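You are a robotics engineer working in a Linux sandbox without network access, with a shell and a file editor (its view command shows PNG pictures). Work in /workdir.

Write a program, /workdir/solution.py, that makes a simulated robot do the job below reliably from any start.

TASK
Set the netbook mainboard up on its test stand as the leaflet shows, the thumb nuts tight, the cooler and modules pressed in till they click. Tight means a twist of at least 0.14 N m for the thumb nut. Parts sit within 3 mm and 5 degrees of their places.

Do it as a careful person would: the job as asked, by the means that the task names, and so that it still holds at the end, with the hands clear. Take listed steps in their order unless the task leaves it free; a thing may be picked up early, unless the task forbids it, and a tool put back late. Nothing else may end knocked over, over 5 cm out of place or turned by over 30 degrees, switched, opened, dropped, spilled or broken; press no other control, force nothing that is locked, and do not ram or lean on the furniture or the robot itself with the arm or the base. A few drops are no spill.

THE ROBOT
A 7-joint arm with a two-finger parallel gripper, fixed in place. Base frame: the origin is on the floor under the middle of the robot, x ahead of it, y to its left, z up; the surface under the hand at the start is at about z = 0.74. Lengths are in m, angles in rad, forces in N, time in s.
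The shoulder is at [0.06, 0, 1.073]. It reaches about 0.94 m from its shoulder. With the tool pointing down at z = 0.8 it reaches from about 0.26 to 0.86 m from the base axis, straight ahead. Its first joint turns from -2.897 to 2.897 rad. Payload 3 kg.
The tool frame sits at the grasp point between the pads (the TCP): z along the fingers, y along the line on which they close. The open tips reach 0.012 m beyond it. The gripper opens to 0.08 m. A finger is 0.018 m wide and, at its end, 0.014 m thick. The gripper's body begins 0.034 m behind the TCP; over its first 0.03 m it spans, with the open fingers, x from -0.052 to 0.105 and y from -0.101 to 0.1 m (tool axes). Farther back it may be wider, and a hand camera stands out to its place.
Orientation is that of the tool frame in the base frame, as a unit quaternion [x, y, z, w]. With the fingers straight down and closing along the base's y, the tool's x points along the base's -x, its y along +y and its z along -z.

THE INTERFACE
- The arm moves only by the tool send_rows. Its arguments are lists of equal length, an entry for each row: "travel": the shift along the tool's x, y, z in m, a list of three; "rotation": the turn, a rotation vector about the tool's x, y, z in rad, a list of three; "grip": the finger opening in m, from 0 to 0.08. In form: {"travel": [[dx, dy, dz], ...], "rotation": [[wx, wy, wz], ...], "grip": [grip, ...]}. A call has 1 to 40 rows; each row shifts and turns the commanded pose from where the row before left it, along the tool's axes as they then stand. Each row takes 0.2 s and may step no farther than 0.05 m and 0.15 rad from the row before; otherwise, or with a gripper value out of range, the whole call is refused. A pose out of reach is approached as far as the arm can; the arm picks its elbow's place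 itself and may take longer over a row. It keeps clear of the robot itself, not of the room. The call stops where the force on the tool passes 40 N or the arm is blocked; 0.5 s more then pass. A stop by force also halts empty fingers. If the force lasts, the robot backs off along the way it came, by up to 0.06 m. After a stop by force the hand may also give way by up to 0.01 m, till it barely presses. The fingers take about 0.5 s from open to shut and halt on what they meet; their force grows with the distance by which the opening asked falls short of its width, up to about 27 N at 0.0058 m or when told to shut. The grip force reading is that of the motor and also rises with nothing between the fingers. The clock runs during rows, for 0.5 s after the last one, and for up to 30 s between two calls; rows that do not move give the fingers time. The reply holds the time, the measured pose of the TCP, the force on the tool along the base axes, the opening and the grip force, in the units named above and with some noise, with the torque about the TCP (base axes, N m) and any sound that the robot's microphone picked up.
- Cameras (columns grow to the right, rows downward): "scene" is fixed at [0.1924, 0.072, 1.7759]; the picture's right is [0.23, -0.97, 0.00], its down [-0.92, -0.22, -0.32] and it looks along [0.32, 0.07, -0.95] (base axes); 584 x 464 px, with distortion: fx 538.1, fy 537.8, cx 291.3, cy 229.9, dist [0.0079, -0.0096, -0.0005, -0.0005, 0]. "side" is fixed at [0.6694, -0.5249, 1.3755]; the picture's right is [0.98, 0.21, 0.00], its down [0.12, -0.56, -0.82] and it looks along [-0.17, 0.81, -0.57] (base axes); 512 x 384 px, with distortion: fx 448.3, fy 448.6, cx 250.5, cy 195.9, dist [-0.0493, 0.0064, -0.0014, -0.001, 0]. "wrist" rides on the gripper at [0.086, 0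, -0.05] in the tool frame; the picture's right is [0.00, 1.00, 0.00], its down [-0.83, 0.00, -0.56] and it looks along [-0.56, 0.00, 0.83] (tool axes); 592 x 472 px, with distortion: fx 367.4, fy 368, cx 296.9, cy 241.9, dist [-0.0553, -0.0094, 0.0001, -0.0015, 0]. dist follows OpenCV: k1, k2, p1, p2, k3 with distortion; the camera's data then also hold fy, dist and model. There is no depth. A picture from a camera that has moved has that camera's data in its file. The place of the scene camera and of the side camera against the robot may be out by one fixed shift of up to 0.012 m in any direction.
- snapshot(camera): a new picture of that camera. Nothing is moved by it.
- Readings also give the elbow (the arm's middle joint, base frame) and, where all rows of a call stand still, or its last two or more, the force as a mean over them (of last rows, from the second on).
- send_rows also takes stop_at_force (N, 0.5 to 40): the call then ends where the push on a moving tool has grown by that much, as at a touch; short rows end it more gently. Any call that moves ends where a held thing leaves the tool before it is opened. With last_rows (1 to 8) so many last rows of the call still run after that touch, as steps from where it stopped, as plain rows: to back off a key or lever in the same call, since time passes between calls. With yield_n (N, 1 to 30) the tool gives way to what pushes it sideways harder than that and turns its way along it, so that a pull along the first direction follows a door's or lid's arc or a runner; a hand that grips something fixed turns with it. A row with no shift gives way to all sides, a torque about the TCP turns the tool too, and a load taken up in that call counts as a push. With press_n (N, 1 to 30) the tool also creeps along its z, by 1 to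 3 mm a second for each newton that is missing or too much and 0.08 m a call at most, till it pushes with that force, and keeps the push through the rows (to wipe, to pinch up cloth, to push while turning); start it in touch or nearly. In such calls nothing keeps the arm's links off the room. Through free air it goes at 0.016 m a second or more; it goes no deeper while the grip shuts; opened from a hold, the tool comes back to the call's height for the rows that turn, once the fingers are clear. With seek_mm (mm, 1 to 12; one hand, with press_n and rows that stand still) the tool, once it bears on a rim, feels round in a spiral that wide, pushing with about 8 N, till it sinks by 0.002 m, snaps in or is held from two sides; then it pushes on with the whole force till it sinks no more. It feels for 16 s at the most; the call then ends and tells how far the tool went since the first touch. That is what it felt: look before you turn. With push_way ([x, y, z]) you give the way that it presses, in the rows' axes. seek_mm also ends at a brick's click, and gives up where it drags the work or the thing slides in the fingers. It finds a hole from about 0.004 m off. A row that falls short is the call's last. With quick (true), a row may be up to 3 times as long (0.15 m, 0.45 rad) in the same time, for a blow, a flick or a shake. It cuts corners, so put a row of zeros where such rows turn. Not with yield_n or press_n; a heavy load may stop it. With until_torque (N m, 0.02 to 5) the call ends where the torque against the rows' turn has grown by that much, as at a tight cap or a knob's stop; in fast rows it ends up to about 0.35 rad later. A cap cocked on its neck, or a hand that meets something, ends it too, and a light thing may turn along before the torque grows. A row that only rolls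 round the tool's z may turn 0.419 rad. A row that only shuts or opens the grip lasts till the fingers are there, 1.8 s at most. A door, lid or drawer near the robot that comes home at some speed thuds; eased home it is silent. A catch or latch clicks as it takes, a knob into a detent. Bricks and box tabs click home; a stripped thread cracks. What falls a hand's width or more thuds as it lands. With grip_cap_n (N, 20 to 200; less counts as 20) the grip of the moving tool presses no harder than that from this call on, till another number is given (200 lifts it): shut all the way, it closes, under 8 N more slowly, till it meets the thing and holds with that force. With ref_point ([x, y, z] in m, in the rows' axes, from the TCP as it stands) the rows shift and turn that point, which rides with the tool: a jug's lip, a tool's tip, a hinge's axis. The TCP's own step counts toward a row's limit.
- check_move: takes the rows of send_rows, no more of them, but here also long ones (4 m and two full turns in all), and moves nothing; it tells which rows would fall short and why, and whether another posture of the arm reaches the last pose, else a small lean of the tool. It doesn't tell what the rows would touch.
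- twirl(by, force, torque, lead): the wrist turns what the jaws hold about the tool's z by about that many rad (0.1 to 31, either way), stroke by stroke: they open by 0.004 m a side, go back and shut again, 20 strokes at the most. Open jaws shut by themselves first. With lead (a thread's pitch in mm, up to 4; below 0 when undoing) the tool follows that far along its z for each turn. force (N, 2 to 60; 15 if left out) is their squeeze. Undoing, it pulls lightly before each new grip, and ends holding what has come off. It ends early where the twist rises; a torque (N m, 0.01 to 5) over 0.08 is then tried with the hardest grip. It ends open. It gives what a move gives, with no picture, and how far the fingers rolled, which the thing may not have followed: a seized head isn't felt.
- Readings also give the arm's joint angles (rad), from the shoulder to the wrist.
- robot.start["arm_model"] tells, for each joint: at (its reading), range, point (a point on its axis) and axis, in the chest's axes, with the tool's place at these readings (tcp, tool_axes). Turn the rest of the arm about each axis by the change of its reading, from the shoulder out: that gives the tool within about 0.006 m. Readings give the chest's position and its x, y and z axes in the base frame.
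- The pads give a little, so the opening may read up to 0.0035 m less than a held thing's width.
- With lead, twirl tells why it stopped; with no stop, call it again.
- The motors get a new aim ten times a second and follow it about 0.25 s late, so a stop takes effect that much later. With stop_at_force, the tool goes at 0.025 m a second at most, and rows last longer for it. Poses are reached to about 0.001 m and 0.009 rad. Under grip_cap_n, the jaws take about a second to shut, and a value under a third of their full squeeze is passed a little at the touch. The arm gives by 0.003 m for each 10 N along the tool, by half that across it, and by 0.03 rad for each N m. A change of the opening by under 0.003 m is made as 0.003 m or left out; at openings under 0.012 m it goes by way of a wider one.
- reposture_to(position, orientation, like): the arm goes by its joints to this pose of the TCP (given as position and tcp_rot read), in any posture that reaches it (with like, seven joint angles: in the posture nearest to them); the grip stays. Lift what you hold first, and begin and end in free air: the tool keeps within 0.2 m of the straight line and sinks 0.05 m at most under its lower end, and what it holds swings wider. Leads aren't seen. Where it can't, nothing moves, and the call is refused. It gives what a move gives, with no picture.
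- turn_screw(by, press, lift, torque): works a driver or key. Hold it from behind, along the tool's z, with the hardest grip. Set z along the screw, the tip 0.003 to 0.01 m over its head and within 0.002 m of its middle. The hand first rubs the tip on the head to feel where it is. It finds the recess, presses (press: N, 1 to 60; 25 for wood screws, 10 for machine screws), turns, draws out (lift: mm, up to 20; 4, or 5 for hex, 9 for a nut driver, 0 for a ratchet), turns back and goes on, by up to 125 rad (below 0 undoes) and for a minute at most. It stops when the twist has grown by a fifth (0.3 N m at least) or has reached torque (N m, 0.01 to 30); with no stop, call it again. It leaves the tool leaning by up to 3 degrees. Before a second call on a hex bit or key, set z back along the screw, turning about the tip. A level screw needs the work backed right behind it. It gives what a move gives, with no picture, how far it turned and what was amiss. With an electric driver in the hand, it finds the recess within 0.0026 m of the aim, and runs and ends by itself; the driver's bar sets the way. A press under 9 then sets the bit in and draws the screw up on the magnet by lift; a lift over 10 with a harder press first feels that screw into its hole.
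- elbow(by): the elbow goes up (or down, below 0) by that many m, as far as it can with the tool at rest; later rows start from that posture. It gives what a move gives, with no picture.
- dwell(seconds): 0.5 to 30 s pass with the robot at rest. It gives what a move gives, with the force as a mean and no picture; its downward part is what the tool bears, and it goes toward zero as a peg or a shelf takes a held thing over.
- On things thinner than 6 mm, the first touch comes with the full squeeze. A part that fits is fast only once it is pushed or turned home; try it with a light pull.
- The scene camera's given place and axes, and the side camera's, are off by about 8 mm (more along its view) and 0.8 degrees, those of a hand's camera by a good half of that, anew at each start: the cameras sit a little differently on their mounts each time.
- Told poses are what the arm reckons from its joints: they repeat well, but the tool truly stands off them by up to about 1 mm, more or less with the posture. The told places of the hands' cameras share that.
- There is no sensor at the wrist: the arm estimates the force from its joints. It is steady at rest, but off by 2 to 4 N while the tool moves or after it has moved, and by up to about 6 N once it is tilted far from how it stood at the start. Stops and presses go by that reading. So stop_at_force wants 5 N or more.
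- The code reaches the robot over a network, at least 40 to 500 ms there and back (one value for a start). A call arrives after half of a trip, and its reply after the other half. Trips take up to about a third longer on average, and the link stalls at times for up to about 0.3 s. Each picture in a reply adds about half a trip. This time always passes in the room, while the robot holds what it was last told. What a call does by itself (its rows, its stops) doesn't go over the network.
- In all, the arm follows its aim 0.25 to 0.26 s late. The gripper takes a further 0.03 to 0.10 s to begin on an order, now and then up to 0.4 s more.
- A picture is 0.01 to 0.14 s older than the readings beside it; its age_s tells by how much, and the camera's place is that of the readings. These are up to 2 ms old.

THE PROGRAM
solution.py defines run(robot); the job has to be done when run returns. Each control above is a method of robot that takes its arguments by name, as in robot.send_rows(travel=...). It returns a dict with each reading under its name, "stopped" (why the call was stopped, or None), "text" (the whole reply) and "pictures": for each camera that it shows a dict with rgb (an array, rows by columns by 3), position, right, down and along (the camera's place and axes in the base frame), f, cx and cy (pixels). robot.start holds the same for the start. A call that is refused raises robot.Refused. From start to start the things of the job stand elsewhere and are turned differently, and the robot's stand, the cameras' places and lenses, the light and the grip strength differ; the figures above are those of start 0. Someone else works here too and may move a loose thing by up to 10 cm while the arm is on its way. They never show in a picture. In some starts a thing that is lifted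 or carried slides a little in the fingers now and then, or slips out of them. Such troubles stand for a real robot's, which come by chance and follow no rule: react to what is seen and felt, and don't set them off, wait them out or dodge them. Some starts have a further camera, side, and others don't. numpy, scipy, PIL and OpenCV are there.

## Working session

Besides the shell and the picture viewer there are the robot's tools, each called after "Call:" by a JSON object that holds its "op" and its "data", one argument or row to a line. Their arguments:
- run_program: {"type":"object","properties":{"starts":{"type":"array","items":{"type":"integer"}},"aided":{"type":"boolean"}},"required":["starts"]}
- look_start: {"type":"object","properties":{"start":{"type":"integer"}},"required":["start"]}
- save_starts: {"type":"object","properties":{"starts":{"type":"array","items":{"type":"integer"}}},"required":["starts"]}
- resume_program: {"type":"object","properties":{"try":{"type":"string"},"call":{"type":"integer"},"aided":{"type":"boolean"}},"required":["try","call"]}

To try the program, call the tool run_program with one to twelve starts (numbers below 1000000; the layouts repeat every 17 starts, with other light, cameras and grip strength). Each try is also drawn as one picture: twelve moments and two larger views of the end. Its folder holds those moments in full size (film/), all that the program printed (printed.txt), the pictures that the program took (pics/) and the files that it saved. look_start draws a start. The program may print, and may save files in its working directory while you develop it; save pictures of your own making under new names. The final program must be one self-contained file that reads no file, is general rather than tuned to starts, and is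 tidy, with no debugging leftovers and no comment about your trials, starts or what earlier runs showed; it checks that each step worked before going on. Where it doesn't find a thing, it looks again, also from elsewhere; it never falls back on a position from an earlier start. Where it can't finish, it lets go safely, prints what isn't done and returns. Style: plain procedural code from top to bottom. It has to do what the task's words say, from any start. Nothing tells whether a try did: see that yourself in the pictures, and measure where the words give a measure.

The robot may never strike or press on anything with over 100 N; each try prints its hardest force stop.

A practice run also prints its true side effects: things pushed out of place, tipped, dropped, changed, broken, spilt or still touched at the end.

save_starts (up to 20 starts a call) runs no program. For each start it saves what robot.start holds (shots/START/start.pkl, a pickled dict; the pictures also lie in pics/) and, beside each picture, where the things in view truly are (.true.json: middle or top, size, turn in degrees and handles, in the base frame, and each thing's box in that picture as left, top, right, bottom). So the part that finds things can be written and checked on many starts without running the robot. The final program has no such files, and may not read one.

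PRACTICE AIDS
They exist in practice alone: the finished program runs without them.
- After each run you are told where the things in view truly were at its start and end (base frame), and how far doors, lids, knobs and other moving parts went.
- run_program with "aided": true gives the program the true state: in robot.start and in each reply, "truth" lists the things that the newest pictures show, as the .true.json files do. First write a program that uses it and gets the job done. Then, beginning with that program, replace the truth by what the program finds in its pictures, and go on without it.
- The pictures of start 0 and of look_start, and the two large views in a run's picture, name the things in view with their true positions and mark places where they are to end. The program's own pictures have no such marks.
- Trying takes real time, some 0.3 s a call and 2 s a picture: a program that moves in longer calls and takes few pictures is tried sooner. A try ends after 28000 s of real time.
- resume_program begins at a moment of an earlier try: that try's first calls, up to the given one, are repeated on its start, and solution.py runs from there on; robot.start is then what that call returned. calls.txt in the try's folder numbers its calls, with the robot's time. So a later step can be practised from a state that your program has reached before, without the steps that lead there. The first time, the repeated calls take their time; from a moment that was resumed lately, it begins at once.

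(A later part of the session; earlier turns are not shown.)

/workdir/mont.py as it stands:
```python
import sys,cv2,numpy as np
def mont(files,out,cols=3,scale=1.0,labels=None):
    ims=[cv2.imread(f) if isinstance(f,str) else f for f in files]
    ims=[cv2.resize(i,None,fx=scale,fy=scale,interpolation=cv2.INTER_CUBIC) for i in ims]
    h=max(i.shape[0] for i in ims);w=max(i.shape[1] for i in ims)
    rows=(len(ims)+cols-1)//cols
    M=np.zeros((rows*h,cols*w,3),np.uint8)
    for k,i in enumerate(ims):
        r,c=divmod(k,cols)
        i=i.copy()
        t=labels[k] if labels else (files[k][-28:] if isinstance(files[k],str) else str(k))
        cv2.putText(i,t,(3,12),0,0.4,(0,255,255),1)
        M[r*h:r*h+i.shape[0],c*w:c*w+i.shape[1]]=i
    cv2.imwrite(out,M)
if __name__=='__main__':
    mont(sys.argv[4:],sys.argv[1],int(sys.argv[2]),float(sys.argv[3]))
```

```bash
cd /workdir && cat src/f_handle* src/f_lost*
```

```text
# ---------------------------------------------------------------- picking up and setting down

def merit(pose, width, margins, points):
    """How well the hand fits at a pose and on the way down to it (below 0: not at all), and the opening for it."""
    ease = min(comfort(pose), comfort(shifted(pose, 60 * UP)))
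    if ease < 0:
        return ease, 0
    points = points[norm(points - pose[:3, 3], axis=1) < 330]
    room, opening = max((min(clearance(pose, width + 2 * margin, points), 2 * margin), width + 2 * margin)
                        for margin in margins)
    return min(ease / 0.12, room / 5, 1) * (1 + 0.005 * min(room, 12) + 0.1 * min(ease, 0.4)), min(opening, 80)


def best_seat(thing, hold, seats):
    """Of the seats that look alike, the one where the hand fits best."""
    points = obstacles(without=thing)
    rated = [(merit(seat @ inv(hold), GRIPS[thing.name][0], (3,), points)[0]
              - 0.03 * abs(stance(seat @ inv(hold))[6] - stance(thing.pose @ inv(hold))[6]), seat) for seat in seats]
    return max(rated, key=lambda pair: pair[0])


def plan_grasp(thing, seats):
    """The grasp, relative to the thing, its opening, and whether it serves to seat the thing without a regrasp."""
    width, centre, yaws = GRIPS[thing.name]
    points = obstacles(without=thing)
    margins = (3.3,) if thing.name == "board" else (6, 3)
    grasps = []
    for tilt in (0, -0.1, 0.1, -0.2, 0.2, -0.3, 0.3, -0.4, -0.5, -0.6, -0.7, -0.8):
        height = centre[2] + 12.2 * (np.cos(tilt) - 1) + 9 * abs(np.sin(tilt))
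        for yaw in yaws:
            grasp = hand_pose((centre[0], centre[1], height), yaw, tilt)
            value, opening = merit(thing.pose @ grasp, width, margins, points)
            if value > 0:
                spin = stance(thing.pose @ grasp)[6]
                grasps.append((value - abs(tilt) - 0.01 * abs(spin), tilt, grasp, opening))
        if sum(entry[0] > 1 for entry in grasps) > 3:
            break
    plans = []
    for value, tilt, grasp, opening in sorted(grasps, key=lambda entry: -entry[0])[:10]:
        fits = best_seat(thing, inv(grasp), seats)[0]
        direct = fits > 0 and abs(tilt) <= (0 if thing.name == "nut" else 0.41)
        if direct or thing.slot is None:
            plans.append((value + 0.3 * fits * direct, grasp, opening, direct))
    if not plans:
        raise Trouble(f"there is no room to grasp the {thing.name}")
    return max(plans, key=lambda plan: plan[0])[1:]


def sight(thing, view):
    """Finds the thing, or the rack that it stands in, in a close picture; tells whether it is there."""
    target = thing if thing.slot is None else next(other for other in job.things if other.name == "rack")
    pose, reach, turn = target.pose, 8, 0.06
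    if target.name not in ("board", "rack"):
        shifts = grid(np.eye(4), 30, 30, 1).reshape(-1, 1, 3)
        scores = silhouette_scores([view], [likeness(view, thing)], apply(pose, hull_corners(thing.name)) + shifts, 1.2)
        pose, reach, turn = shifted(pose, shifts[scores.argmax(), 0]), 1.5, 0 if GRIPS[thing.name][2] is ROUND else 0.15
        log('  colour', shifts[scores.argmax(), 0], '%.2f' % scores.max())  # dbg
        if scores.max() < 0.3:
            return False
    pose, fit = locate([view], full_shape(target.name), pose, reach, turn)
    log('  sight', thing.name, difference(target.pose, pose) * [1, 1, 1, 57, 57, 57], 'fit %.2f' % fit)  # dbg
    if fit < 0.22:
        return False
    target.pose = pose
    for other in job.things:
        if other.slot is not None and target.name == "rack":
            other.pose = slot_pose(pose, *other.slot[1:])
    return True


def descend(goal, step=4.0, force=8):
    """Goes to a pose below, stopping at a touch; tells whether it got there."""
    return move(goal, step, stop_at_force=force)


def reach_for(thing, goal):
    move(goal @ frame(z=-45), 10)
    if not descend(goal) and norm(difference(goal, job.tool)[:3]) > 2.5:
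        raise Trouble(f"the hand was blocked on its way to the {thing.name}")


def take_hold(thing, point, axis):
    """Shuts the fingers on a thing and lifts it clear. They centre its point and line its axis up with theirs."""
    set_fingers(GRIPS[thing.name][0] - 2)
    if not is_holding(thing):
        raise Trouble(f"the fingers missed the {thing.name}")
    hold = inv(job.tool) @ thing.pose
    held_at = apply(hold, point) * [1, 0, 1]
    hold = offset(np.r_[0, 0, 0, np.cross(hold[:3, :3] @ axis, [0, 1, 0])]) @ hold
    job.held, job.hold = thing, shifted(hold, held_at - apply(hold, point))
    log('  gap %.1f' % job.gap, job.reading['finger_force'], held_at)  # dbg
    forget(thing)
    if thing.slot is not None:
        job.racked.remove(thing.slot)
    if thing.name == "board" and not thing.strayed:
        job.things.append(new_thing("rest", thing.pose, fixed=True))
    thing.slot, thing.strayed = None, True
    move(shifted(job.aim, 10 * UP), 2)


def pick_up(thing, seats):
    """Grasps and lifts a thing that stands the right way up. Tells whether the grasp serves to seat it."""
    for _ in range(3):
        grasp, job.opening, direct = plan_grasp(thing, seats)
        expected = thing.pose
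        travel(thing.pose @ grasp @ frame(z=-55))
        views = [look()]
        if not sight(thing, views[0]):
            raise Trouble(f"the {thing.name} is not where it was")
        if norm(difference(expected, thing.pose) * [1, 1, 1, 40, 40, 40]) < 4:
            break
    log('  grasp tilt %.1f spin %.2f open %.0f direct %s' % (np.arcsin(norm(grasp[:2, 2])), stance(thing.pose @ grasp)[6], job.opening, direct), 'q', job.reading["joint angles"])  # dbg
    reach_for(thing, thing.pose @ grasp)
    views.append(look())
    shape = SHAPES[thing.name] if thing.slot is None else racked_shape(thing.name)
    pose, fit = refine(views, shape, thing.pose, (1.5, 1.5, 0.3, 0.05 * is_card(thing), 0, 0.03))
    log('  close', difference(thing.pose, pose) * [1, 1, 1, 57, 57, 57], 'fit %.2f' % fit, '%.2f' % refine(views[1:], shape, pose, np.zeros(6))[1])  # dbg
    thing.pose = pose
    learn_colours(thing, views)
    take_hold(thing, GRIPS[thing.name][1], grasp[:3, 1])
    return direct


def measure_hold():
    """Sees how the held part sits in the fingers now: about as it was taken, or slid."""
    view, name, tool = look(), job.held.name, job.tool
    shape, expected = SHAPES[name][:1 if name == "heat sink" else None], tool @ job.hold
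    colours = (colour_share(view, name) - 0.25) * view.free

    def coloured(pose):
        return 0.05 * (colours * cover(view, [apply(pose, piece) for piece in shape], 0)).sum()

    def score(pose):
        return evidence([view], shape, pose) + coloured(pose)

    near = max((refine([view], shape, shifted(expected, x * tool[:3, 0]), (0.7, 0.4, 0.4, 0.005, 0.02, 0.01), tool)[0]
                for x in (0, -1.2, 1.2, -2.4, 2.4)), key=lambda pose: score(pose) - norm((pose - expected)[:3, 3]))
    guesses = [search([view], shape, shifted(expected, 5 * tool[:3, 2]), (6, 0, 10, 0, 0.3, 0), tool),
               max((shifted(expected, z * tool[:3, 2]) for z in range(-3, 15)), key=coloured)]
    far = max((refine([view], shape, guess, (1, 0.4, 2, 0.005, 0.05, 0.01), tool)[0] for guess in guesses), key=score)
    has_slid = score(far) > score(near) + 0.1 * abs(evidence([view], shape, near)) + 4
    log('  hold near', difference(tool, near @ inv(job.hold)) * [1, 1, 1, 57, 57, 57], '%.0f' % score(near), 'far', difference(tool, far @ inv(job.hold))[::2] * [1, 1, 57], '%.0f' % score(far), 'SLID' * bool(has_slid), 'call', len(job.robot.log) - 1)  # dbg
    job.hold = inv(tool) @ (far if has_slid else near)


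def pitch_in_hand():
    """How far the held part's top leans towards the camera while the hand is upright."""
    return np.arctan2(job.hold[0, 2], -job.hold[2, 2])


def height_over(seat):
    return (job.tool @ job.hold)[2, 3] - seat[2, 3]


def bring_over(seats):
    """Carries the held part to above its seat; gives the seat chosen."""
    seat = best_seat(job.held, job.hold, seats)[1]
    travel(seat @ inv(job.hold))
    measure_hold()
    return seat


def lower(seat, rim):
    """Lowers the held part past the rim of its seat, till it touches; gives the height left."""
    target, bias = seat @ inv(job.hold), np.zeros(3)
    descend(shifted(target, UP * (rim + 7)), 3)
    for height in rim + np.array([5, 3.5, 2, 0.5]):
        bias = np.clip(bias + 0.5 * (target - job.tool)[:3, 3] * [1, 1, 0], -1, 1)
        if not descend(shifted(target, bias + UP * height), 2, 7) or height_over(seat) > height + 2:
            return height_over(seat)
    error = (job.tool - target)[:2, 3]  # dbg
    descend(shifted(target, bias - 1.5 * UP), 1.2, 7)
    log('  lower err', error, 'end', (job.tool - target)[:3, 3], 'F', job.reading["ft_force"], bool(job.reading["stopped"]))  # dbg
    return height_over(seat)


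def feel_in(seat):
    """Rubs the held part round on the rim that it bears on, till it sinks in. Tells whether it did so at the seat."""
    send([job.aim] * 2, loaded=True, press_n=8, seek_mm=5, push_way=(-job.tool[2, :3]).tolist())
    job.aim = job.tool
    off = (job.tool @ job.hold - seat)[:3, 3]
    log('  seek', off, job.reading["stopped"], job.reading["ft_force"])  # dbg
    return "sank" in (job.reading["stopped"] or "") and norm(off[:2]) < 5.5


def hand_over():
    """The held thing is from now on taken to stand where it is."""
    thing, job.held = job.held, None
    thing.pose = job.tool @ job.hold
    job.things.append(thing)
    return thing


def let_go():
    """Takes the load off, opens a little and rises."""
    move(job.tool, loaded=True)
    set_fingers(min(80, GRIPS[hand_over().name][0] + 7))
    move(shifted(job.aim, 55 * UP), 8)


def set_down(tilt):
    """Puts the held thing on a free spot of the table, with the hand at this tilt."""
    spots = job.bare[::23]
    spots = spots[abs(norm((spots - SHOULDER)[:, :2], axis=1) - 550) < 130]
    points = obstacles()
    room = np.array([norm((points[::3] - spot)[:, :2], axis=1).min() for spot in spots])
    costs = norm(spots - job.tool[:3, 3], axis=1) - 8 * np.minimum(room - bounds(job.held.name)[1].max() / 2, 60)
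    choices = []
    for index in np.argsort(costs)[:160:4]:
        for spin in (0, pi / 2, -pi / 2, pi):
            pose = raised(hand_pose(spots[index] - 50 * UP, bearing(spots[index]) + spin, tilt), job.table)
            value = min(merit(pose, GRIPS[job.held.name][0], (6,), points)[0], 1)
            choices.append((600 * value - costs[index] - 30 * abs(stance(pose)[6] - stance(job.tool)[6]), pose))
    pose = max(choices, key=lambda choice: choice[0])[1]
    travel(pose)
    descend(shifted(pose, -1.5 * UP), 1.5, 6)
    log('  set down tilt %.2f' % tilt, job.tool[:3, 3], (job.tool - pose)[2, 3].round(1), job.reading["ft_force"])  # dbg
    let_go()


# ---------------------------------------------------------------- finding a part that has slipped out

DIRECTIONS = np.array([[np.cos(a), np.sin(a)] for a in np.arange(20) * pi / 10])
CUBE_TURNS = Rotation.create_group("O").as_matrix()


def views_around(point, distance):
    """Pictures of a spot from as many sides as the arm allows."""
    leaflet, views = obstacles(["leaflet"]), []
    for spin in (-1.5, 0.0, 1.5, 3.0):
        poses = [hand_pose(point, bearing(point) + spin + extra, tilt)
                 @ frame(0.56 * distance - 86, 0, 50 - 0.83 * distance)
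                 for tilt in (-0.15, 0.1, -0.4, 0.3) for extra in (0, -0.3, 0.3, -0.6, 0.6)]
        poses = [raised(pose, job.table + 80) for pose in poses]
        pose = next((pose for pose in poses if comfort(pose) > 0.05 and clearance(pose, 80, leaflet) > 20), None)
        if pose is not None:
            travel(pose)
            views.append(look())
    return views


def likeness(view, thing):
    """How much each pixel speaks for the part. What else is known to stand about is left out."""
    known = [apply(other.pose, piece) for other in job.things if other is not thing and other.name != "rest"
             for piece in ([SKELETONS["leaflet"]] if other.name == "leaflet"
                           else SHAPES[other.name][other.name in ("stand", "board", "rack"):])]
    return (colour_share(view, thing.name) * view.free * (1 - cover(view, known, 1))).astype(np.float32)


def likely_places(thing, views, around, reach, count):
    """The points at which the pictures agree best on a patch of the part's colours."""
    size = np.sqrt(np.prod(np.sort(bounds(thing.name)[1])[1:]))
    points = grid(frame(*around), 2 * reach, 2 * reach, max(2, reach / 120))
    points[..., 2] = ground(points, 1)
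    points = np.vstack([points + UP * height for height in (2, 7, 13, 22)])
    votes, counts = 0, 0
    for view in views:
        spread = 0.25 * size * view.focal[0] / norm(view.pose[:3, 3] - around)
        values = likeness(view, thing)
        blobs = cv2.GaussianBlur(values, (0, 0), spread) - cv2.GaussianBlur(values, (0, 0), 3 * spread)
        pixels = project(view, points)
        votes, counts = votes + np.sqrt(np.maximum(sample(blobs, pixels), 0)), counts + sample(view.free, pixels)
    votes, places = votes / (counts + 0.5), []
    for _ in range(count):
        places.append(points[np.unravel_index(votes.argmax(), votes.shape)])
        log('    place', places[-1], votes.max().round(2))  # dbg
        votes[norm((points - places[-1])[..., :2], axis=2) < size + 5] = 0
    return places


def silhouette_scores(views, maps, points, width):
    """For many placings of a part's corners: how well their outlines part its colours from the rest."""
    scores = 0
    for view, values in zip(views, maps):
        step = width * view.focal[0] / norm(view.pose[:3, 3] - points[0, 0])
        pixels = project(view, points).astype(np.float32)
        rim = np.take_along_axis(pixels, (pixels @ DIRECTIONS.T).argmax(1)[..., None], 1)
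        sides = np.repeat(np.roll(rim, -1, 1) - rim, 3, 1)
        stops = np.repeat(rim, 3, 1) + sides * np.tile([1 / 6, 1 / 2, 5 / 6], len(DIRECTIONS))[:, None]
        normals, lengths = unit(sides) @ [[0, -1], [1, 0]], norm(sides, axis=2)
        values, edges = (cv2.GaussianBlur(layer, (0, 0), 0.5 * step) for layer in (values, view.edges))
        contrast = sample(values, stops - step * normals) - sample(values, stops + step * normals)
        scores = scores + ((contrast + 0.7 * edge_strength(edges, stops, normals)) * lengths).sum(1) / lengths.sum(1)
    return scores


def fit_freely(thing, views, place):
    """The pose of a part that lies near a place in any way, and how well it fits."""
    shape, (middle, size) = SHAPES[thing.name], bounds(thing.name)
    corners = hull_corners(thing.name) - middle
    maps = [likeness(view, thing) for view in views]
    chance, radius = np.random.default_rng(0), norm(size) / 2
    turns = Rotation.from_rotvec(chance.uniform(-pi, pi, (480, 1)) * UP).as_matrix() @ np.tile(CUBE_TURNS, (20, 1, 1))
    places = np.tile(place, (len(turns), 1))
    for spread in (0.25, 0.2, 0.15, 0.1, 0.07, 0.05, 0.03, 0.02):
        copies = 4800 // len(turns)
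        turns = Rotation.from_rotvec(chance.normal(0, spread, (4800, 3))).as_matrix() @ np.tile(turns, (copies, 1, 1))
        places = np.tile(places, (copies, 1)) + chance.normal(0, 0.6 * spread * radius, (4800, 3))
        points = corners @ turns.transpose(0, 2, 1) + places[:, None]
        scores = silhouette_scores(views, maps, points, 0.6 + 0.5 * spread * radius)
        best = np.argsort(-scores + np.maximum(job.table - 1 - points[..., 2].min(1), 0))[:120]
        turns, places = turns[best], places[best]
    found = []
    for turn in CUBE_TURNS[abs(abs(CUBE_TURNS) @ size - size).max(1) < 3]:
        pose = offset(np.r_[places[0], Rotation.from_matrix(turns[0] @ turn).as_rotvec()])
        pose = search(views, shape, pose @ frame(*-middle), (2, 2, 2, 0, 0, 0))
        for _ in range(2):
            pose, fit = refine(views, shape, pose, (2, 2, 2, 0.1, 0.1, 0.1), pose @ frame(*middle))
        found.append((evidence(views, shape, pose), pose, fit))
    _, pose, fit = max(found, key=lambda entry: entry[0])
    log('    fit', apply(pose, middle), 'lean %.0f fit %.2f sil %.2f' % (57.3 * lean_of(pose), fit, scores.max() / len(views)), sorted([(round(e), round(57.3 * lean_of(q))) for e, q, f in found])[::-1][:8])  # dbg
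    return pose, fit


def find_again(thing, reach):
    """Looks for a part that may have fallen: first around its last place, then all over the table."""
    forget(thing)
    set_fingers(80)
    middle, size = bounds(thing.name)
    spot = np.r_[apply(thing.pose, middle)[:2], job.table + 10]
    for around, reach in ((spot, reach), (spot, 220), (job.stand[:3, 3], 480)):
        distance = 150 + size.max() + reach * (reach > 40)
        views = survey_views(0.4) if reach > 400 else views_around(around, distance)
        for place in likely_places(thing, views, around, reach, 1 if reach <= 40 else 3):
            close = views if reach <= 40 else views_around(place, 150 + size.max())
            if len(close) < 2:
                continue
            pose, fit = fit_freely(thing, close, likely_places(thing, close, place, 16, 1)[0])
            apart = [norm(apply(other.pose, middle) - apply(pose, middle)) for other in job.things
                     if other.name == thing.name]
            if fit > 0.25 and min(apart, default=99) > 6:
                upside_down = thing.name == "spacer" and pose[2, 2] < 0
                thing.pose = pose @ frame(z=12, roll=pi) if upside_down else pose
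                job.things.append(thing)
                return
    raise Lost(f"the {thing.name} could not be found again")


# ---------------------------------------------------------------- righting a part that has fallen over

LEAST_TILT, MOST_TILT = -0.85, 0.55


def next_pitch(pitch):
    """The next rest on the way to upright for a part that lies at this pitch."""
    return 0.0 if abs(pitch) < 2.2 else np.sign(pitch) * pi / 2


def pick_up_fallen(thing):
    """Grasps a lying part with the hand tilted towards its top, so that tilting back will raise it."""
    width, _, yaws = GRIPS[thing.name]
    middle, size = bounds(thing.name)
    point = np.array([0, 0, size[2] - 10]) if is_card(thing) else middle
    centre, plans = apply(thing.pose, point), []
    forget(thing)
    points = obstacles()
    for axis in [frame(yaw=yaw)[:3, 1] for yaw in yaws]:
        across = thing.pose[:3, :3] @ axis
        yaw = np.arctan2(-across[0], across[1])
        top = thing.pose[:3, 2] @ frame(yaw=yaw)[:3, :3]
        pitch = np.arctan2(-top[0], top[2])
        for tilt in np.linspace(LEAST_TILT, MOST_TILT, 11) if abs(across[2]) < 0.5 else ():
            wanted = next_pitch(pitch) - pitch + tilt
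            short = abs(pitch - tilt) / 2 if is_card(thing) else max(wanted - MOST_TILT, LEAST_TILT - wanted, 0)
            poses = [hand_pose(centre, yaw, tilt) @ frame(-x, 0, -3) for x in range(-8, 9, 2)]
            tips = np.array([apply(pose, finger_tips(width + 4)) for pose in poses])
            backs = np.maximum((ground(tips, 1) + 0.3 - tips[..., 2]).max(1) / np.cos(tilt), 0)
            depths = np.minimum(9 - abs(np.arange(-8, 9, 2)), 9.2 - backs)
            best = np.argmax(np.minimum(depths, 4.5) - 0.01 * abs(np.arange(-8, 9, 2)))
            pose = poses[best] @ frame(z=-backs[best])
            value, opening = merit(pose, width, (5, 2.5), points)
            if value > 0:
                value = min(value, 0.6) + 0.1 * min(depths[best], 4) - short - abs(across[2]) - 0.05 * abs(tilt)
                plans.append((value, pose, opening, axis))
    job.things.append(thing)
    if not plans:
        raise Trouble(f"there is no room to grasp the {thing.name}")
    _, pose, job.opening, axis = max(plans, key=lambda plan: plan[0])
    log('  rescue lean %.0f hand' % (57.3 * lean_of(thing.pose)), stance(pose)[3:], apply(inv(pose), centre), job.opening, 'value %.2f' % _)  # dbg
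    travel(pose @ frame(z=-45))
    reach_for(thing, pose)
    take_hold(thing, point, axis)


def swing_card():
    raise Lost("cannot swing")


def fetch(thing, seats):
    """Takes a part in a grasp that serves to seat it, setting it down and righting it as often as that needs."""
    for _ in range(6):
        if lean_of(thing.pose) < (0.4 if is_card(thing) or thing.name == "board" else 0.1):
            if pick_up(thing, seats):
                return
            set_down(-pitch_in_hand())
            continue
        pitch = lean_of(thing.pose)
        pick_up_fallen(thing)
        if is_card(thing):
            return swing_card()
        goal = np.sign(pitch_in_hand()) * next_pitch(pitch)
        set_down(np.clip(goal - pitch_in_hand(), LEAST_TILT, MOST_TILT))
        find_again(thing, 40)
    raise Trouble(f"the {thing.name} could not be righted")
```

```bash
cd /workdir && cat src/g_steps* src/z_run*; cat dev.py build ed.py sm.py; cat t11.py
```

```text
# ---------------------------------------------------------------- the steps of the leaflet

PITCH = 0.8


def slide_on(seat, rim):
    """Lets a spacer or the board down over the studs; tells whether it went on."""
    if lower(seat, rim) > 2 and not (feel_in(seat) and height_over(seat) < 5):
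        return False
    let_go()
    return True


def is_seated(thing, seat):
    """Looks from above whether the thing lies on its seat."""
    if norm((job.tool - seat)[:2, 3]) > 25:
        travel(hand_pose(seat[:3, 3], bearing(seat[:3, 3])))
    pose, fit = refine([look()], SHAPES[thing.name], seat, (1.5, 1.5, 0, 0, 0, 0.01))
    log('  seated', difference(seat, pose) * [1, 1, 1, 57, 57, 57], 'fit %.2f' % fit)  # dbg
    thing.pose = pose
    return fit > 0.22 and norm(difference(seat, pose)[:3]) < 2.5


def twirl(nut, turn):
    """Turns a nut down its thread with a light grip; tells whether it has stopped."""
    note(job.robot.twirl(by=turn, force=15, torque=0.2, lead=PITCH))
    job.aim = job.tool
    nut.pose = shifted(nut.pose, -UP * PITCH * job.reading["fingers rolled"] / (2 * pi))
    log('  twirl', (job.tool - nut.pose)[:3, 3], '%.1f' % (nut.pose - job.board)[2, 3], job.reading["fingers rolled"], round(job.gap), (job.reading["stopped"] or '')[:40], job.reading.get("heard"))  # dbg
    return "twist" in (job.reading["stopped"] or "")


def start_nut(seat, rim):
    """Sets a nut on its stud and gives it a first turn; tells whether it went on."""
    if lower(seat, rim) > 5.4 and not feel_in(seat):
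        return False
    twirl(hand_over(), 6)
    return True


def twists(opening):
    """What the wrist reads as twist while the fingers roll on with this opening."""
    start, readings = job.aim, []
    set_fingers(opening)
    for k in range(1, 15):
        send([start @ frame(yaw=0.11 * k)], loaded=True)
        readings.append(job.reading["ft_torque"][2])
    set_fingers(24)
    move(start)
    return np.array(readings)


def tighten(nut, seat):
    """Runs the nut down, then turns with the full grip till the twist shows that it is tight."""
    def go_to(height):
        point = seat[:3, 3] + height * UP
        set_fingers(25)
        if norm(job.tool[:3, 3] - point) > 10:
            travel(hand_pose(point, bearing(point) + 0.8))
            reach_for(nut, hand_pose(point, bearing(point) + 0.8))
        point[:2] = (point[:2] + job.tool[:2, 3]) / 2
        send(sweep(job.aim, hand_pose(point, bearing(point) + 0.8)))

    for _ in range(10):
        go_to(20 + max((nut.pose - seat)[2, 3], 1.3))
        if twirl(nut, 10) or (nut.pose - seat)[2, 3] < -0.5:
            go_to(19.5)
            idle = twists(24).mean()
            # The knurl slips through the fingers tooth by tooth, so it is the peaks that count.
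            peaks = [np.percentile(twists(0), 85) - idle for _ in range(3)]
            log('  twist', ' '.join('%.2f' % p for p in peaks), job.reading.get("heard"))  # dbg
            if np.median(peaks) >= 0.17:
                move(shifted(job.aim, 55 * UP), 8)
                return is_seated(nut, seat)
    set_fingers(25)
    return False


def push(travel_left):
    """Pushes down harder and harder, giving way sideways, till there is a click."""
    floor = job.tool[2, 3] - travel_left
    while not job.clicked and job.reading["ft_force"][2] < 32 and job.tool[2, 3] > floor:
        if not move(shifted(job.aim, np.array(job.reading["ft_force"]) * [0.08, 0.08, 0] - 1.2 * UP), loaded=True):
            break
    log('  press %.1f' % (job.tool[2, 3] - floor - travel_left), job.reading["ft_force"], job.clicked)  # dbg


def plug_in(seat, rim):
    """Pushes a part into its socket; tells whether it went in."""
    for shift in (0, 1.3, -1.3, 2.6, -2.6):
        # The fingers centre the part one way; across that, other places are tried where it meets the rim.
        if lower(shifted(seat, shift * unit(job.tool[:3, 0] * [1, 1, 0])), rim) < rim - 0.5:
            set_fingers(0)
            push(height_over(seat) + 3)
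            if not job.clicked:
                measure_hold()
            log('  height %.1f' % height_over(seat))  # dbg
            if job.clicked or height_over(seat) < rim - 2.5:
                let_go()
                return True
        move(shifted(job.tool, (rim + 5 - height_over(seat)) * UP), 3)
        measure_hold()
    return False


def press_home(thing, seat):
    """Presses with the shut fingers on a part that stands in its socket and has not clicked yet."""
    if not job.clicked:
        set_fingers(0)
        top, points = apply(seat, (0, 0, bounds(thing.name)[1][2] + 12.2)), obstacles(without=thing)
        poses = [hand_pose(top, heading(seat) + yaw) for yaw in SQUARE]
        pose = max(poses, key=lambda pose: merit(pose, 0, (4,), points)[0] - 0.1 * abs(stance(pose) - stance(job.tool))[6])
        travel(pose)
        move(shifted(pose, 12 * UP), 10)
        descend(shifted(pose, -UP), 1.2, 7)
        push(job.tool[2, 3] - top[2] + 3)
        move(shifted(job.tool, 50 * UP), 8)
    is_seated(thing, seat)  # dbg
    thing.pose = seat
    return job.clicked


# Each step: the part, its place on the mounted board, the turns that look alike, the height of the rim
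# that it has to pass, the way to put it on and the way to make sure of it.
STEPS = ([("spacer", frame(x, y, -14), ROUND, 20.4, slide_on, is_seated) for x, y in STUDS[::-1]]
         + [("board", frame(), (0,), 8.4, slide_on, is_seated)]
         + [("nut", frame(x, y), ROUND, 6.5, start_nut, tighten) for x, y in STUDS[::-1]]
         + [(name, place, turns, rim, plug_in, press_home) for name, place, turns, rim in (
             ("heat sink", frame(-24, 0, 1.5), (0, pi), 5.5),
             ("fan", frame(-24, 0, 18.5), SQUARE, 5),
             ("memory module", frame(14, 12, 0, pi / 2), (0,), 6),
             ("memory module", frame(35, 12, 0, pi / 2), (0,), 6),
             ("drive card", frame(-24, 43), (0,), 6),
             ("radio card", frame(-24, -43), (0,), 6),
             ("fault display", frame(24, -44), (0,), 6),
             ("boot stick", frame(60, 0, 0, pi / 2), (0,), 11),
             ("clock battery", frame(-66, 0, 0, pi / 2), (0,), 6))])


def choose_part(name, seat):
    """The part to use next: one that is already in work, else the first in the rack or the nearest."""
    for turn in (0.0, 1.3, -1.3):
        loose = [thing for thing in job.things if thing.name == name and not thing.fixed]
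        if loose:
            return min(loose, key=lambda thing: thing.slot[2] if thing.slot
                       else norm((thing.pose - seat)[:2, 3]) - 1000 * thing.strayed)
        survey(survey_views(turn))
    raise Lost(f"no {name} was found")


def seat_under(thing, seats, rim):
    """The seat that a thing already stands on, if any."""
    for seat in seats:
        off = difference(seat, thing.pose)
        if norm(off[:2]) < 2.5 and off[2] < min(rim, 6.5) and norm(off[3:]) < 0.2:
            return seat
    return None


def fit_part(name, seats, rim, put_on, secure):
    """Fetches a part and fits it on its seat, looking for it anew whenever something goes wrong."""
    job.clicked, doubts = False, 0
    for attempt in range(12):
        checkpoint()  # dbg
        try:
            if job.missing is not None:
                find_again(job.missing, 110)
                job.missing = None
            thing = job.held or choose_part(name, seats[0])
            log(name, 't %.0f' % job.reading["t"], 'call', len(job.robot.log))  # dbg
            seat = seat_under(thing, seats, rim) if doubts < 2 else None
            if seat is None:
                if job.held is None:
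                    fetch(thing, seats)
                seat = bring_over(seats)
                job.clicked, doubts = False, 0
                if not put_on(seat, rim):
                    if attempt % 2 and not is_card(thing):
                        set_down(-pitch_in_hand())
                    print(f"Trying again: the {name} did not go on.")
                    continue
            if secure(thing, seat):
                thing.fixed = True
                return
            print(f"Trying again: the {name} is not home.")
            job.missing, doubts = thing, doubts + 1
        except Slipped as trouble:
            print(f"Trying again: {trouble}.")
            log('  at call', len(job.robot.log) - 1, job.tool[:3, 3])  # dbg
            job.missing = hand_over()
        except Trouble as trouble:
            print(f"Trying again: {trouble}.")
            if job.held is None and job.missing is None:
                set_fingers(min(80, job.gap + 6))
                if thing.strayed:
                    job.missing = thing
                else:
                    survey(survey_views(attempt * 1.3))
    raise Lost(f"the {name} would not go on")


def measure_board():
    """Sees where the board has come to lie, within the play of its holes."""
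    views = []
    for turn in (pi / 2, pi):
        travel(hand_pose(job.board[:3, 3] + 90 * UP, heading(job.board) + turn))
        views.append(look())
    pose, fit = refine(views, SHAPES["board"], job.board, (1, 1, 0.1, 0, 0, 0.01))
    log('board', difference(job.board, pose) * [1, 1, 1, 57, 57, 57], fit)  # dbg
    job.board = pose


def assemble():
    if not job.things:  # dbg
      calibrate(find_stand())
      survey(survey_views(0))
    for name, place, turns, *way in STEPS[job.done:]:
        if name == "heat sink":
            measure_board()
        fit_part(name, [job.board @ place @ frame(yaw=turn) for turn in turns], *way)
        job.done += 1


def log(*words):  # dbg
    print(*words)  # dbg


def withdraw():
    """Puts down what is still held and takes the hand away."""
    try:
        if job.held is not None:
            set_down(np.clip(-pitch_in_hand(), LEAST_TILT, MOST_TILT))
    except (Trouble, job.robot.Refused):
        job.held = None
    set_fingers(min(80, job.gap + 7))
    move(raised(job.aim, job.table + 120), 8)


def run(robot):
    job.robot, job.clicked, job.opening, job.eye, job.table = robot, False, 80.0, np.eye(4), TABLE_HEIGHT
    job.things, job.racked, job.colours, job.held, job.missing, job.done = [], list(RACK_SLOTS), {}, None, None, 0
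    note(robot.start)
    job.aim = job.tool
    restore()  # dbg
    try:
        assemble()
        print("The mainboard is set up.")
    except (Trouble, Lost, robot.Refused) as trouble:
        print(f"Not finished: {trouble}. Still to be fitted: {', '.join(step[0] for step in STEPS[job.done:])}.")
    withdraw()


# ---- development tail
import pickle as _pk, os as _os, traceback as _tb
np.set_printoptions(precision=1, suppress=True, linewidth=200)
_RESUME = None


def _pack(r):
    r = dict(r)
    if r.get('pictures'):
        r['pictures'] = {c: dict(p, rgb=cv2.imencode('.png', p['rgb'])[1]) for c, p in r['pictures'].items()}
    return r


def _unpack(r):
    r = dict(r)
    if r.get('pictures'):
        r['pictures'] = {c: dict(p, rgb=cv2.imdecode(p['rgb'], 1)) for c, p in r['pictures'].items()}
    return r


class _End(BaseException):
    pass


class _Log:
    def __init__(self, robot, old=None, upto=0):
        self.r, self.old, self.upto = robot, old, upto
        self.start = _unpack(old[0][2]) if old else robot.start
        self.log = [('start', {}, _pack(self.start))]
        self.Refused = robot.Refused if robot else RuntimeError

    def __getattr__(self, name):
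        def call(**kw):
            n = len(self.log)
            if self.old and n <= self.upto:
                if n >= len(self.old) or self.old[n][0] != name:
                    raise _End('replay diverged at call %d' % n)
                self.log.append(self.old[n])
                return _unpack(self.old[n][2])
            if self.r is None:
                raise _End('end of log')
            r = getattr(self.r, name)(**kw)
            self.log.append((name, kw, _pack(r)))
            return r
        return call


_run = run
_print, _lines, _states = print, [], {}


def print(*a):
    _lines.append(' '.join(str(x) for x in a))


def checkpoint():
    import zlib
    _states[len(job.robot.log) - 1 + _BASE] = zlib.compress(_pk.dumps({k: v for k, v in vars(job).items() if k != 'robot'}), 1)


def load_state(run, call):
    import zlib
    vars(job).update(_pk.loads(zlib.decompress(_pk.load(open('/workdir/runs/%s/states.pkl' % run, 'rb'))[call])))


def restore():
    if _RESUME:
        load_state(*_RESUME)


_BASE = _RESUME[1] if _RESUME else 0


def run(robot):
    log = _Log(robot)
    try:
        _run(log)
    except BaseException:
        print(_tb.format_exc()[-900:])
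    finally:
        _pk.dump(log.log, open('log.pkl', 'wb'))
        _pk.dump(_states, open('states.pkl', 'wb'))
        open('out.txt', 'w').write('\n'.join(_lines) + '\n')
        _print('\n'.join([l[:150] for l in _lines if l.startswith(('Try', 'Not', 'The'))][-6:] + [_lines[-1][-200:]]))
#!/bin/bash
# ./build [final | RUN CALL]
cd /workdir; cat src/*.py > prog.py
if [ "$1" = final ]; then grep -v '# dbg$' prog.py > solution.py; else cat prog.py dev.py > solution.py; fi
if [ -n "$2" ]; then sed -i "s/^_RESUME = None/_RESUME = ('$1', $2)/" solution.py; fi
cat prog.py dev.py > devprog.py
python3 -m py_compile solution.py
"sub(file, old, new): exact unique replacement; fn(file, name, text): replace a top-level function"
import re
def sub(f,old,new):
    p='/workdir/src/'+f;s=open(p).read();assert s.count(old)==1,(f,old,s.count(old));open(p,'w').write(s.replace(old,new))
def fn(f,name,text):
    p='/workdir/src/'+f;s=open(p).read()
    m=re.search(r'^def %s\(.*?(?=^\S|\Z)'%name,s,re.S|re.M) if False else re.search(r'^def %s\([^\n]*\n(?:(?:[ \t][^\n]*)?\n)*'%name,s,re.M);assert m,name
    open(p,'w').write(s[:m.start()]+(text.strip('\n')+'\n\n\n' if text.strip() else '')+s[m.end():])
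"sm.py RUNPREFIX [v]: short summary of runs"
import sys,glob,re
for f in sorted(glob.glob(f'runs/{sys.argv[1]}*/out.txt')):
    t=open(f).read().split('\n');o=[];cur=''
    for l in t:
        m=re.match(r'([a-z ]+) t (\d+) call (\d+)',l)
        if m:
            cur=m[1].split()[0][:3]+'@'+m[3]
            if len(sys.argv)>2:o.append(cur)
        elif l.startswith('  seek'):o.append('seek')
        elif l.startswith('  twist'):o.append('T'+sorted(l.split()[1:4])[1][1:])
        elif 'SLID' in l:o.append('SLID:'+cur)
        elif l.startswith('  set down'):o.append('sd')
        elif l.startswith('  press'):o.append('P'+('+' if 'True' in l else '-')+str(round(float(l.split(',')[-1].split(']')[0]))))
        elif l and not l.startswith((' ','stand','board')):o.append('<'+cur+' '+l.replace('Trying again: ','').replace('the ','')[:48]+'>')
    print(f.split('/')[1][4:],' '.join(o))
import builtins;pr=builtins.print
from t3 import *
def logged(run,calls,held=None):
    L=pickle.load(open(f'runs/{run}/log.pkl','rb'));out=[]
    for c in calls:
        k=c
        while 'position' not in L[k][2]: k-=1
        P.job.clicked=False;note(L[k][2]);P.job.robot=SimpleNamespace(snapshot=lambda camera:P._unpack(L[c][2]));P.job.held=held
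        v=look();v.tool=P.job.tool;v.call=c;v.truth=L[c][2].get('truth');out.append(v)
    return out
if __name__=='__main__':
    load_state('024_start40',178)
    V=logged('024_start40',[142,144,146,148])
    rest=next(t for t in job.things if t.name=='rest').pose
    ims=[]
    for v in V[:2]:
        for z in (-2,-24):
            im=sample(v.image,project(v,grid(rest@frame(z=z),160,110,.4)))[::-1].astype(np.uint8).copy()
            for x in range(-80,81,10): cv2.line(im,(int((x+80)/.4),0),(int((x+80)/.4),8 if x else 20),(255,0,0))
            for y in range(-50,51,10): cv2.line(im,(0,int((55-y)/.4)),(8 if y else 20,int((55-y)/.4)),(255,0,0))
            ims.append(im)
    mont(ims,'tmp/a.png',2,1)
```

```bash
cd /workdir
cat t3.py | head -40; cat t10.py | head -60; ls runs | tail -12; python3 sm.py 025
```

```text
import pickle,numpy as np,cv2
from devprog import *
import devprog as P
from mont import mont
H0=offset(pickle.load(open('ba1.pkl','rb'))[0]*[1e3,1e3,1e3,1,1,1])
def old(run):
    out=[]
    for p,pos,R in pickle.load(open(f'runs/{run}/pics.pkl','rb')):
        v=make_view(p);v.pose=v.told@H0;v.tool=np.eye(4);v.tool[:3,:3]=R;v.tool[:3,3]=pos*1e3;out.append(v)
    return out
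def overlay(v,shape,pose,sc=3,pad=14,gam=.6,sp=3):
    pts,n,px,cl=nearest_edges(v,shape,pose,1.5)
    uv=project(v,apply(pose,pts))
    if not len(uv): return np.zeros((9,9,3),np.uint8)
    a=np.maximum(uv.min(0)-pad,0).astype(int);b=(uv.max(0)+pad).astype(int)
    im=(255*(v.image[a[1]:b[1],a[0]:b[0],::-1]/255)**gam).astype(np.uint8)
    if sc>20: sc=sc/max(im.shape[:2])
    im=cv2.resize(im,None,fx=sc,fy=sc,interpolation=cv2.INTER_CUBIC)
    for q,c in zip((uv-a+.5)*sc-.5,cl): cv2.circle(im,tuple(int(round(t*8)) for t in q),7,(0,255,0) if c>.3 else (0,0,255),-1,cv2.LINE_AA,3)
    return im
def fitdims(views,fn,x,n=4):
    "fn(x)->(shape,[pose per view])"
    x=np.array(x,float)
    for it in range(n):
        sh,ps=fn(x);D=[]
        for vi,(v,p) in enumerate(zip(views,ps)):
            for k,c in enumerate(sh):
                pts,nn,px,cl=nearest_edges(v,[c],p,2.5 if it==0 else 1.5);c=c.reshape(-1,3)
                if len(pts):
                    # barycentric on nearest hull side
                    best=[]
                    I,J=np.triu_indices(len(c),1);d=c[J]-c[I];L=(d*d).sum(1)+1e-9
                    for q in pts:
                        t=np.clip(((q-c[I])*d).sum(1)/L,0,1);e=norm(c[I]+t[:,None]*d-q,axis=1)+1e-7*L;m=e.argmin();best.append((I[m],J[m],t[m]))
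                    b=np.array(best);D.append((vi,k,b[:,0].astype(int),b[:,1].astype(int),b[:,2:],nn,px,cl))
        x0=x.copy()
        def f(x):
            sh,ps=fn(x)
            return np.concatenate([((project(views[vi],apply(ps[vi],sh[k].reshape(-1,3)[i]*(1-t)+sh[k].reshape(-1,3)[j]*t))-px)*nn).sum(1)*cl for vi,k,i,j,t,nn,px,cl in D]+[.05*(x-x0)])
        x=least_squares(f,x,loss='soft_l1',f_scale=.3).x
from t11 import *
load_state('025_start43',451)
th=[t for t in job.things if t.name=='nut' and not t.fixed][0];pr(apply(inv(job.stand),th.pose[:3,3]))
b=bearing(th.pose[:3,3]);pts=obstacles(without=th)
for tilt in (-.6,-.7,-.8):
  o=[]
  for rel in -pi+np.arange(1,7)*.12:
    pose=hand_pose(th.pose[:3,3]+UP*(16.5+12.2*(np.cos(tilt)-1)+9*abs(np.sin(tilt))),b+rel,tilt)
    o.append('%.2f:%.2f/%.2f/%.0f'%(rel,comfort(pose),comfort(shifted(pose,60*UP)),clearance(pose,26,pts)))
  pr(tilt,*o)
ims=[]
for run,c,cs in (('025_start53',1367,[1376]),('025_start46',838,[847]),('025_start41',990,[999])):
    load_state(run,c)
    for v in logged(run,cs,held=1):
        ims.append(overlay(v,[SHAPES['board'][7],SHAPES['board'][7][1]],job.board,400,pad=30))
        w=v.image[150:400,200:400,::-1].astype(np.uint8);ims.append(cv2.resize(w,None,fx=1.8,fy=1.8,interpolation=cv2.INTER_CUBIC))
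mont(ims[0::2]+ims[1::2],'tmp/a.png',3,1)
023_start22
024_start19
024_start32
024_start40
025_start41
025_start43
025_start44
025_start46
025_start47
025_start52
025_start53
025_start57
start41 SLID:spa@82 seek <spa@82 spacer did not go on.> SLID:spa@95 seek seek T.27 T.16 T.19 <nut@443 nut is not where it was.> <nut@460 nut is not where it was.> <nut@475 nut is not where it was.> <nut@490 nut is not where it was.> <nut@510 nut is not where it was.> sd T.21 T.30 P+16 sd P+22 P+2 P+24 P+11 P+12 P+10 P+12 P+19 <clo@991 The mainboard is set up.>
start43 T.20 T.20 seek T.19 <nut@452 there is no room to grasp nut.> <nut@469 there is no room to grasp nut.> <nut@484 there is no room to grasp nut.> <nut@499 there is no room to grasp nut.> <nut@519 there is no room to grasp nut.> <nut@532 there is no room to grasp nut.> <nut@547 there is no room to grasp nut.> <nut@564 there is no room to grasp nut.> <nut@579 there is no room to grasp nut.> <nut@597 there is no room to grasp nut.> <nut@616 there is no room to grasp nut.> <nut@631 there is no room to grasp nut.> <nut@631 Not finished: nut would not go on. Still to be f>
start44 <spa@51 spacer is not where it was.> <spa@70 spacer is not where it was.> <spa@89 spacer is not where it was.> <spa@108 spacer is not where it was.> <spa@128 spacer is not where it was.> <spa@145 fingers missed spacer.> <spa@166 spacer is not where it was.> <spa@185 spacer is not where it was.> <spa@208 spacer is not where it was.> <spa@230 spacer is not where it was.> <spa@247 spacer is not where it was.> <spa@264 spacer is not where it was.> <spa@264 Not finished: spacer would not go on. Still to b>
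start46 SLID:spa@116 seek sd T.33 sd T.27 T.20 seek T.21 P+22 P+20 SLID:mem@660 P+22 P+24 P+8 P+5 P+12 P+9 P-33 SLID:clo@839 P+18 <clo@839 The mainboard is set up.>
start47 <spa@49 spacer slipped out of fingers.> sd SLID:spa@118 <boa@175 hand was blocked on its way to board.> T.19 T.29 <nut@421 nut is not where it was.> <nut@438 nut is not where it was.> <nut@455 nut is not where it was.> <nut@474 nut is not where it was.> seek T.21 <nut@596 nut is not where it was.> <nut@613 nut is not where it was.> <nut@632 nut is not where it was.> <nut@653 nut is not where it was.> <nut@675 nut is not where it was.> <nut@690 nut is not where it was.> <nut@707 nut is not where it was.> <nut@728 nut is not where it was.> <nut@751 nut is not where it was.> <nut@775 nut is not where it was.> <nut@792 nut is not where it was.> <nut@807 nut is not where it was.> <nut@807 Not finished: nut would not go on. Still to be f>
start52 seek <boa@134 hand was blocked on its way to board.> seek T.17 T.17 <nut@352 fingers missed nut.> T.17 <nut@475 nut is not where it was.> <nut@494 nut is not where it was.> T.25 sd <nut@617 nut is not where it was.> <nut@663 nut is not where it was.> <nut@693 nut is not where it was.> <nut@721 nut is not where it was.> <nut@751 nut is not where it was.> <nut@781 nut is not where it was.> <nut@809 nut is not where it was.> <nut@839 nut is not where it was.> <nut@869 nut is not where it was.> <nut@897 nut is not where it was.> <nut@927 nut is not where it was.> <nut@955 nut is not where it was.> <nut@955 Not finished: nut would not go on. Still to be f>
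start53 <spa@76 spacer slipped out of fingers.> <spa@109 spacer slipped out of fingers.> sd T.29 T.29 T.22 <nut@542 nut is not where it was.> <nut@557 nut is not where it was.> <nut@574 nut is not where it was.> <nut@595 nut is not where it was.> <nut@613 nut is not where it was.> <nut@630 nut is not where it was.> <nut@645 nut is not where it was.> <nut@668 nut is not where it was.> <nut@689 nut is not where it was.> <nut@709 nut is not where it was.> <nut@728 nut is not where it was.> T.27 SLID:hea@853 SLID:hea@853 <hea@853 heat sink did not go on.> sd <hea@901 heat sink did not go on.> SLID:hea@947 SLID:hea@947 P-34 SLID:hea@947 SLID:hea@947 <hea@947 heat sink did not go on.> SLID:hea@1007 SLID:hea@1007 SLID:hea@1007 sd <hea@1007 heat sink did not go on.> <hea@1040 fingers missed heat sink.> <hea@1068 heat sink slipped out of fingers.> P+16 P+22 P+24 P+24 P+8 P+6 P+6 P-33 P+16 SLID:clo@1368 P-33 P-33 SLID:clo@1368 SLID:clo@1368 P-33 <clo@1368 clock battery did not go on.> P-32 P-34 P-34 <clo@1466 clock battery did not go on.> P-32 P-34 P-34 <clo@1556 clock battery did not go on.> P-32 P-33 <clo@1646 clock battery did not go on.> P-33 SLID:clo@1720 P-1 <clo@1720 clock battery is not home.> <clo@1776 there is no room to grasp clock battery.> <clo@1796 there is no room to grasp clock battery.> <clo@1818 there is no room to grasp clock battery.> <clo@1840 there is no room to grasp clock battery.> <clo@1862 there is no room to grasp clock battery.> <clo@1884 there is no room to grasp clock battery.> <clo@1904 fingers missed clock battery.> <clo@1904 Not finished: clock battery would not go on. Sti>
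start57 <boa@129 board slipped out of fingers.> <boa@154 hand was blocked on its way to board.> <boa@154 Not finished: board could not be found again. St>
```

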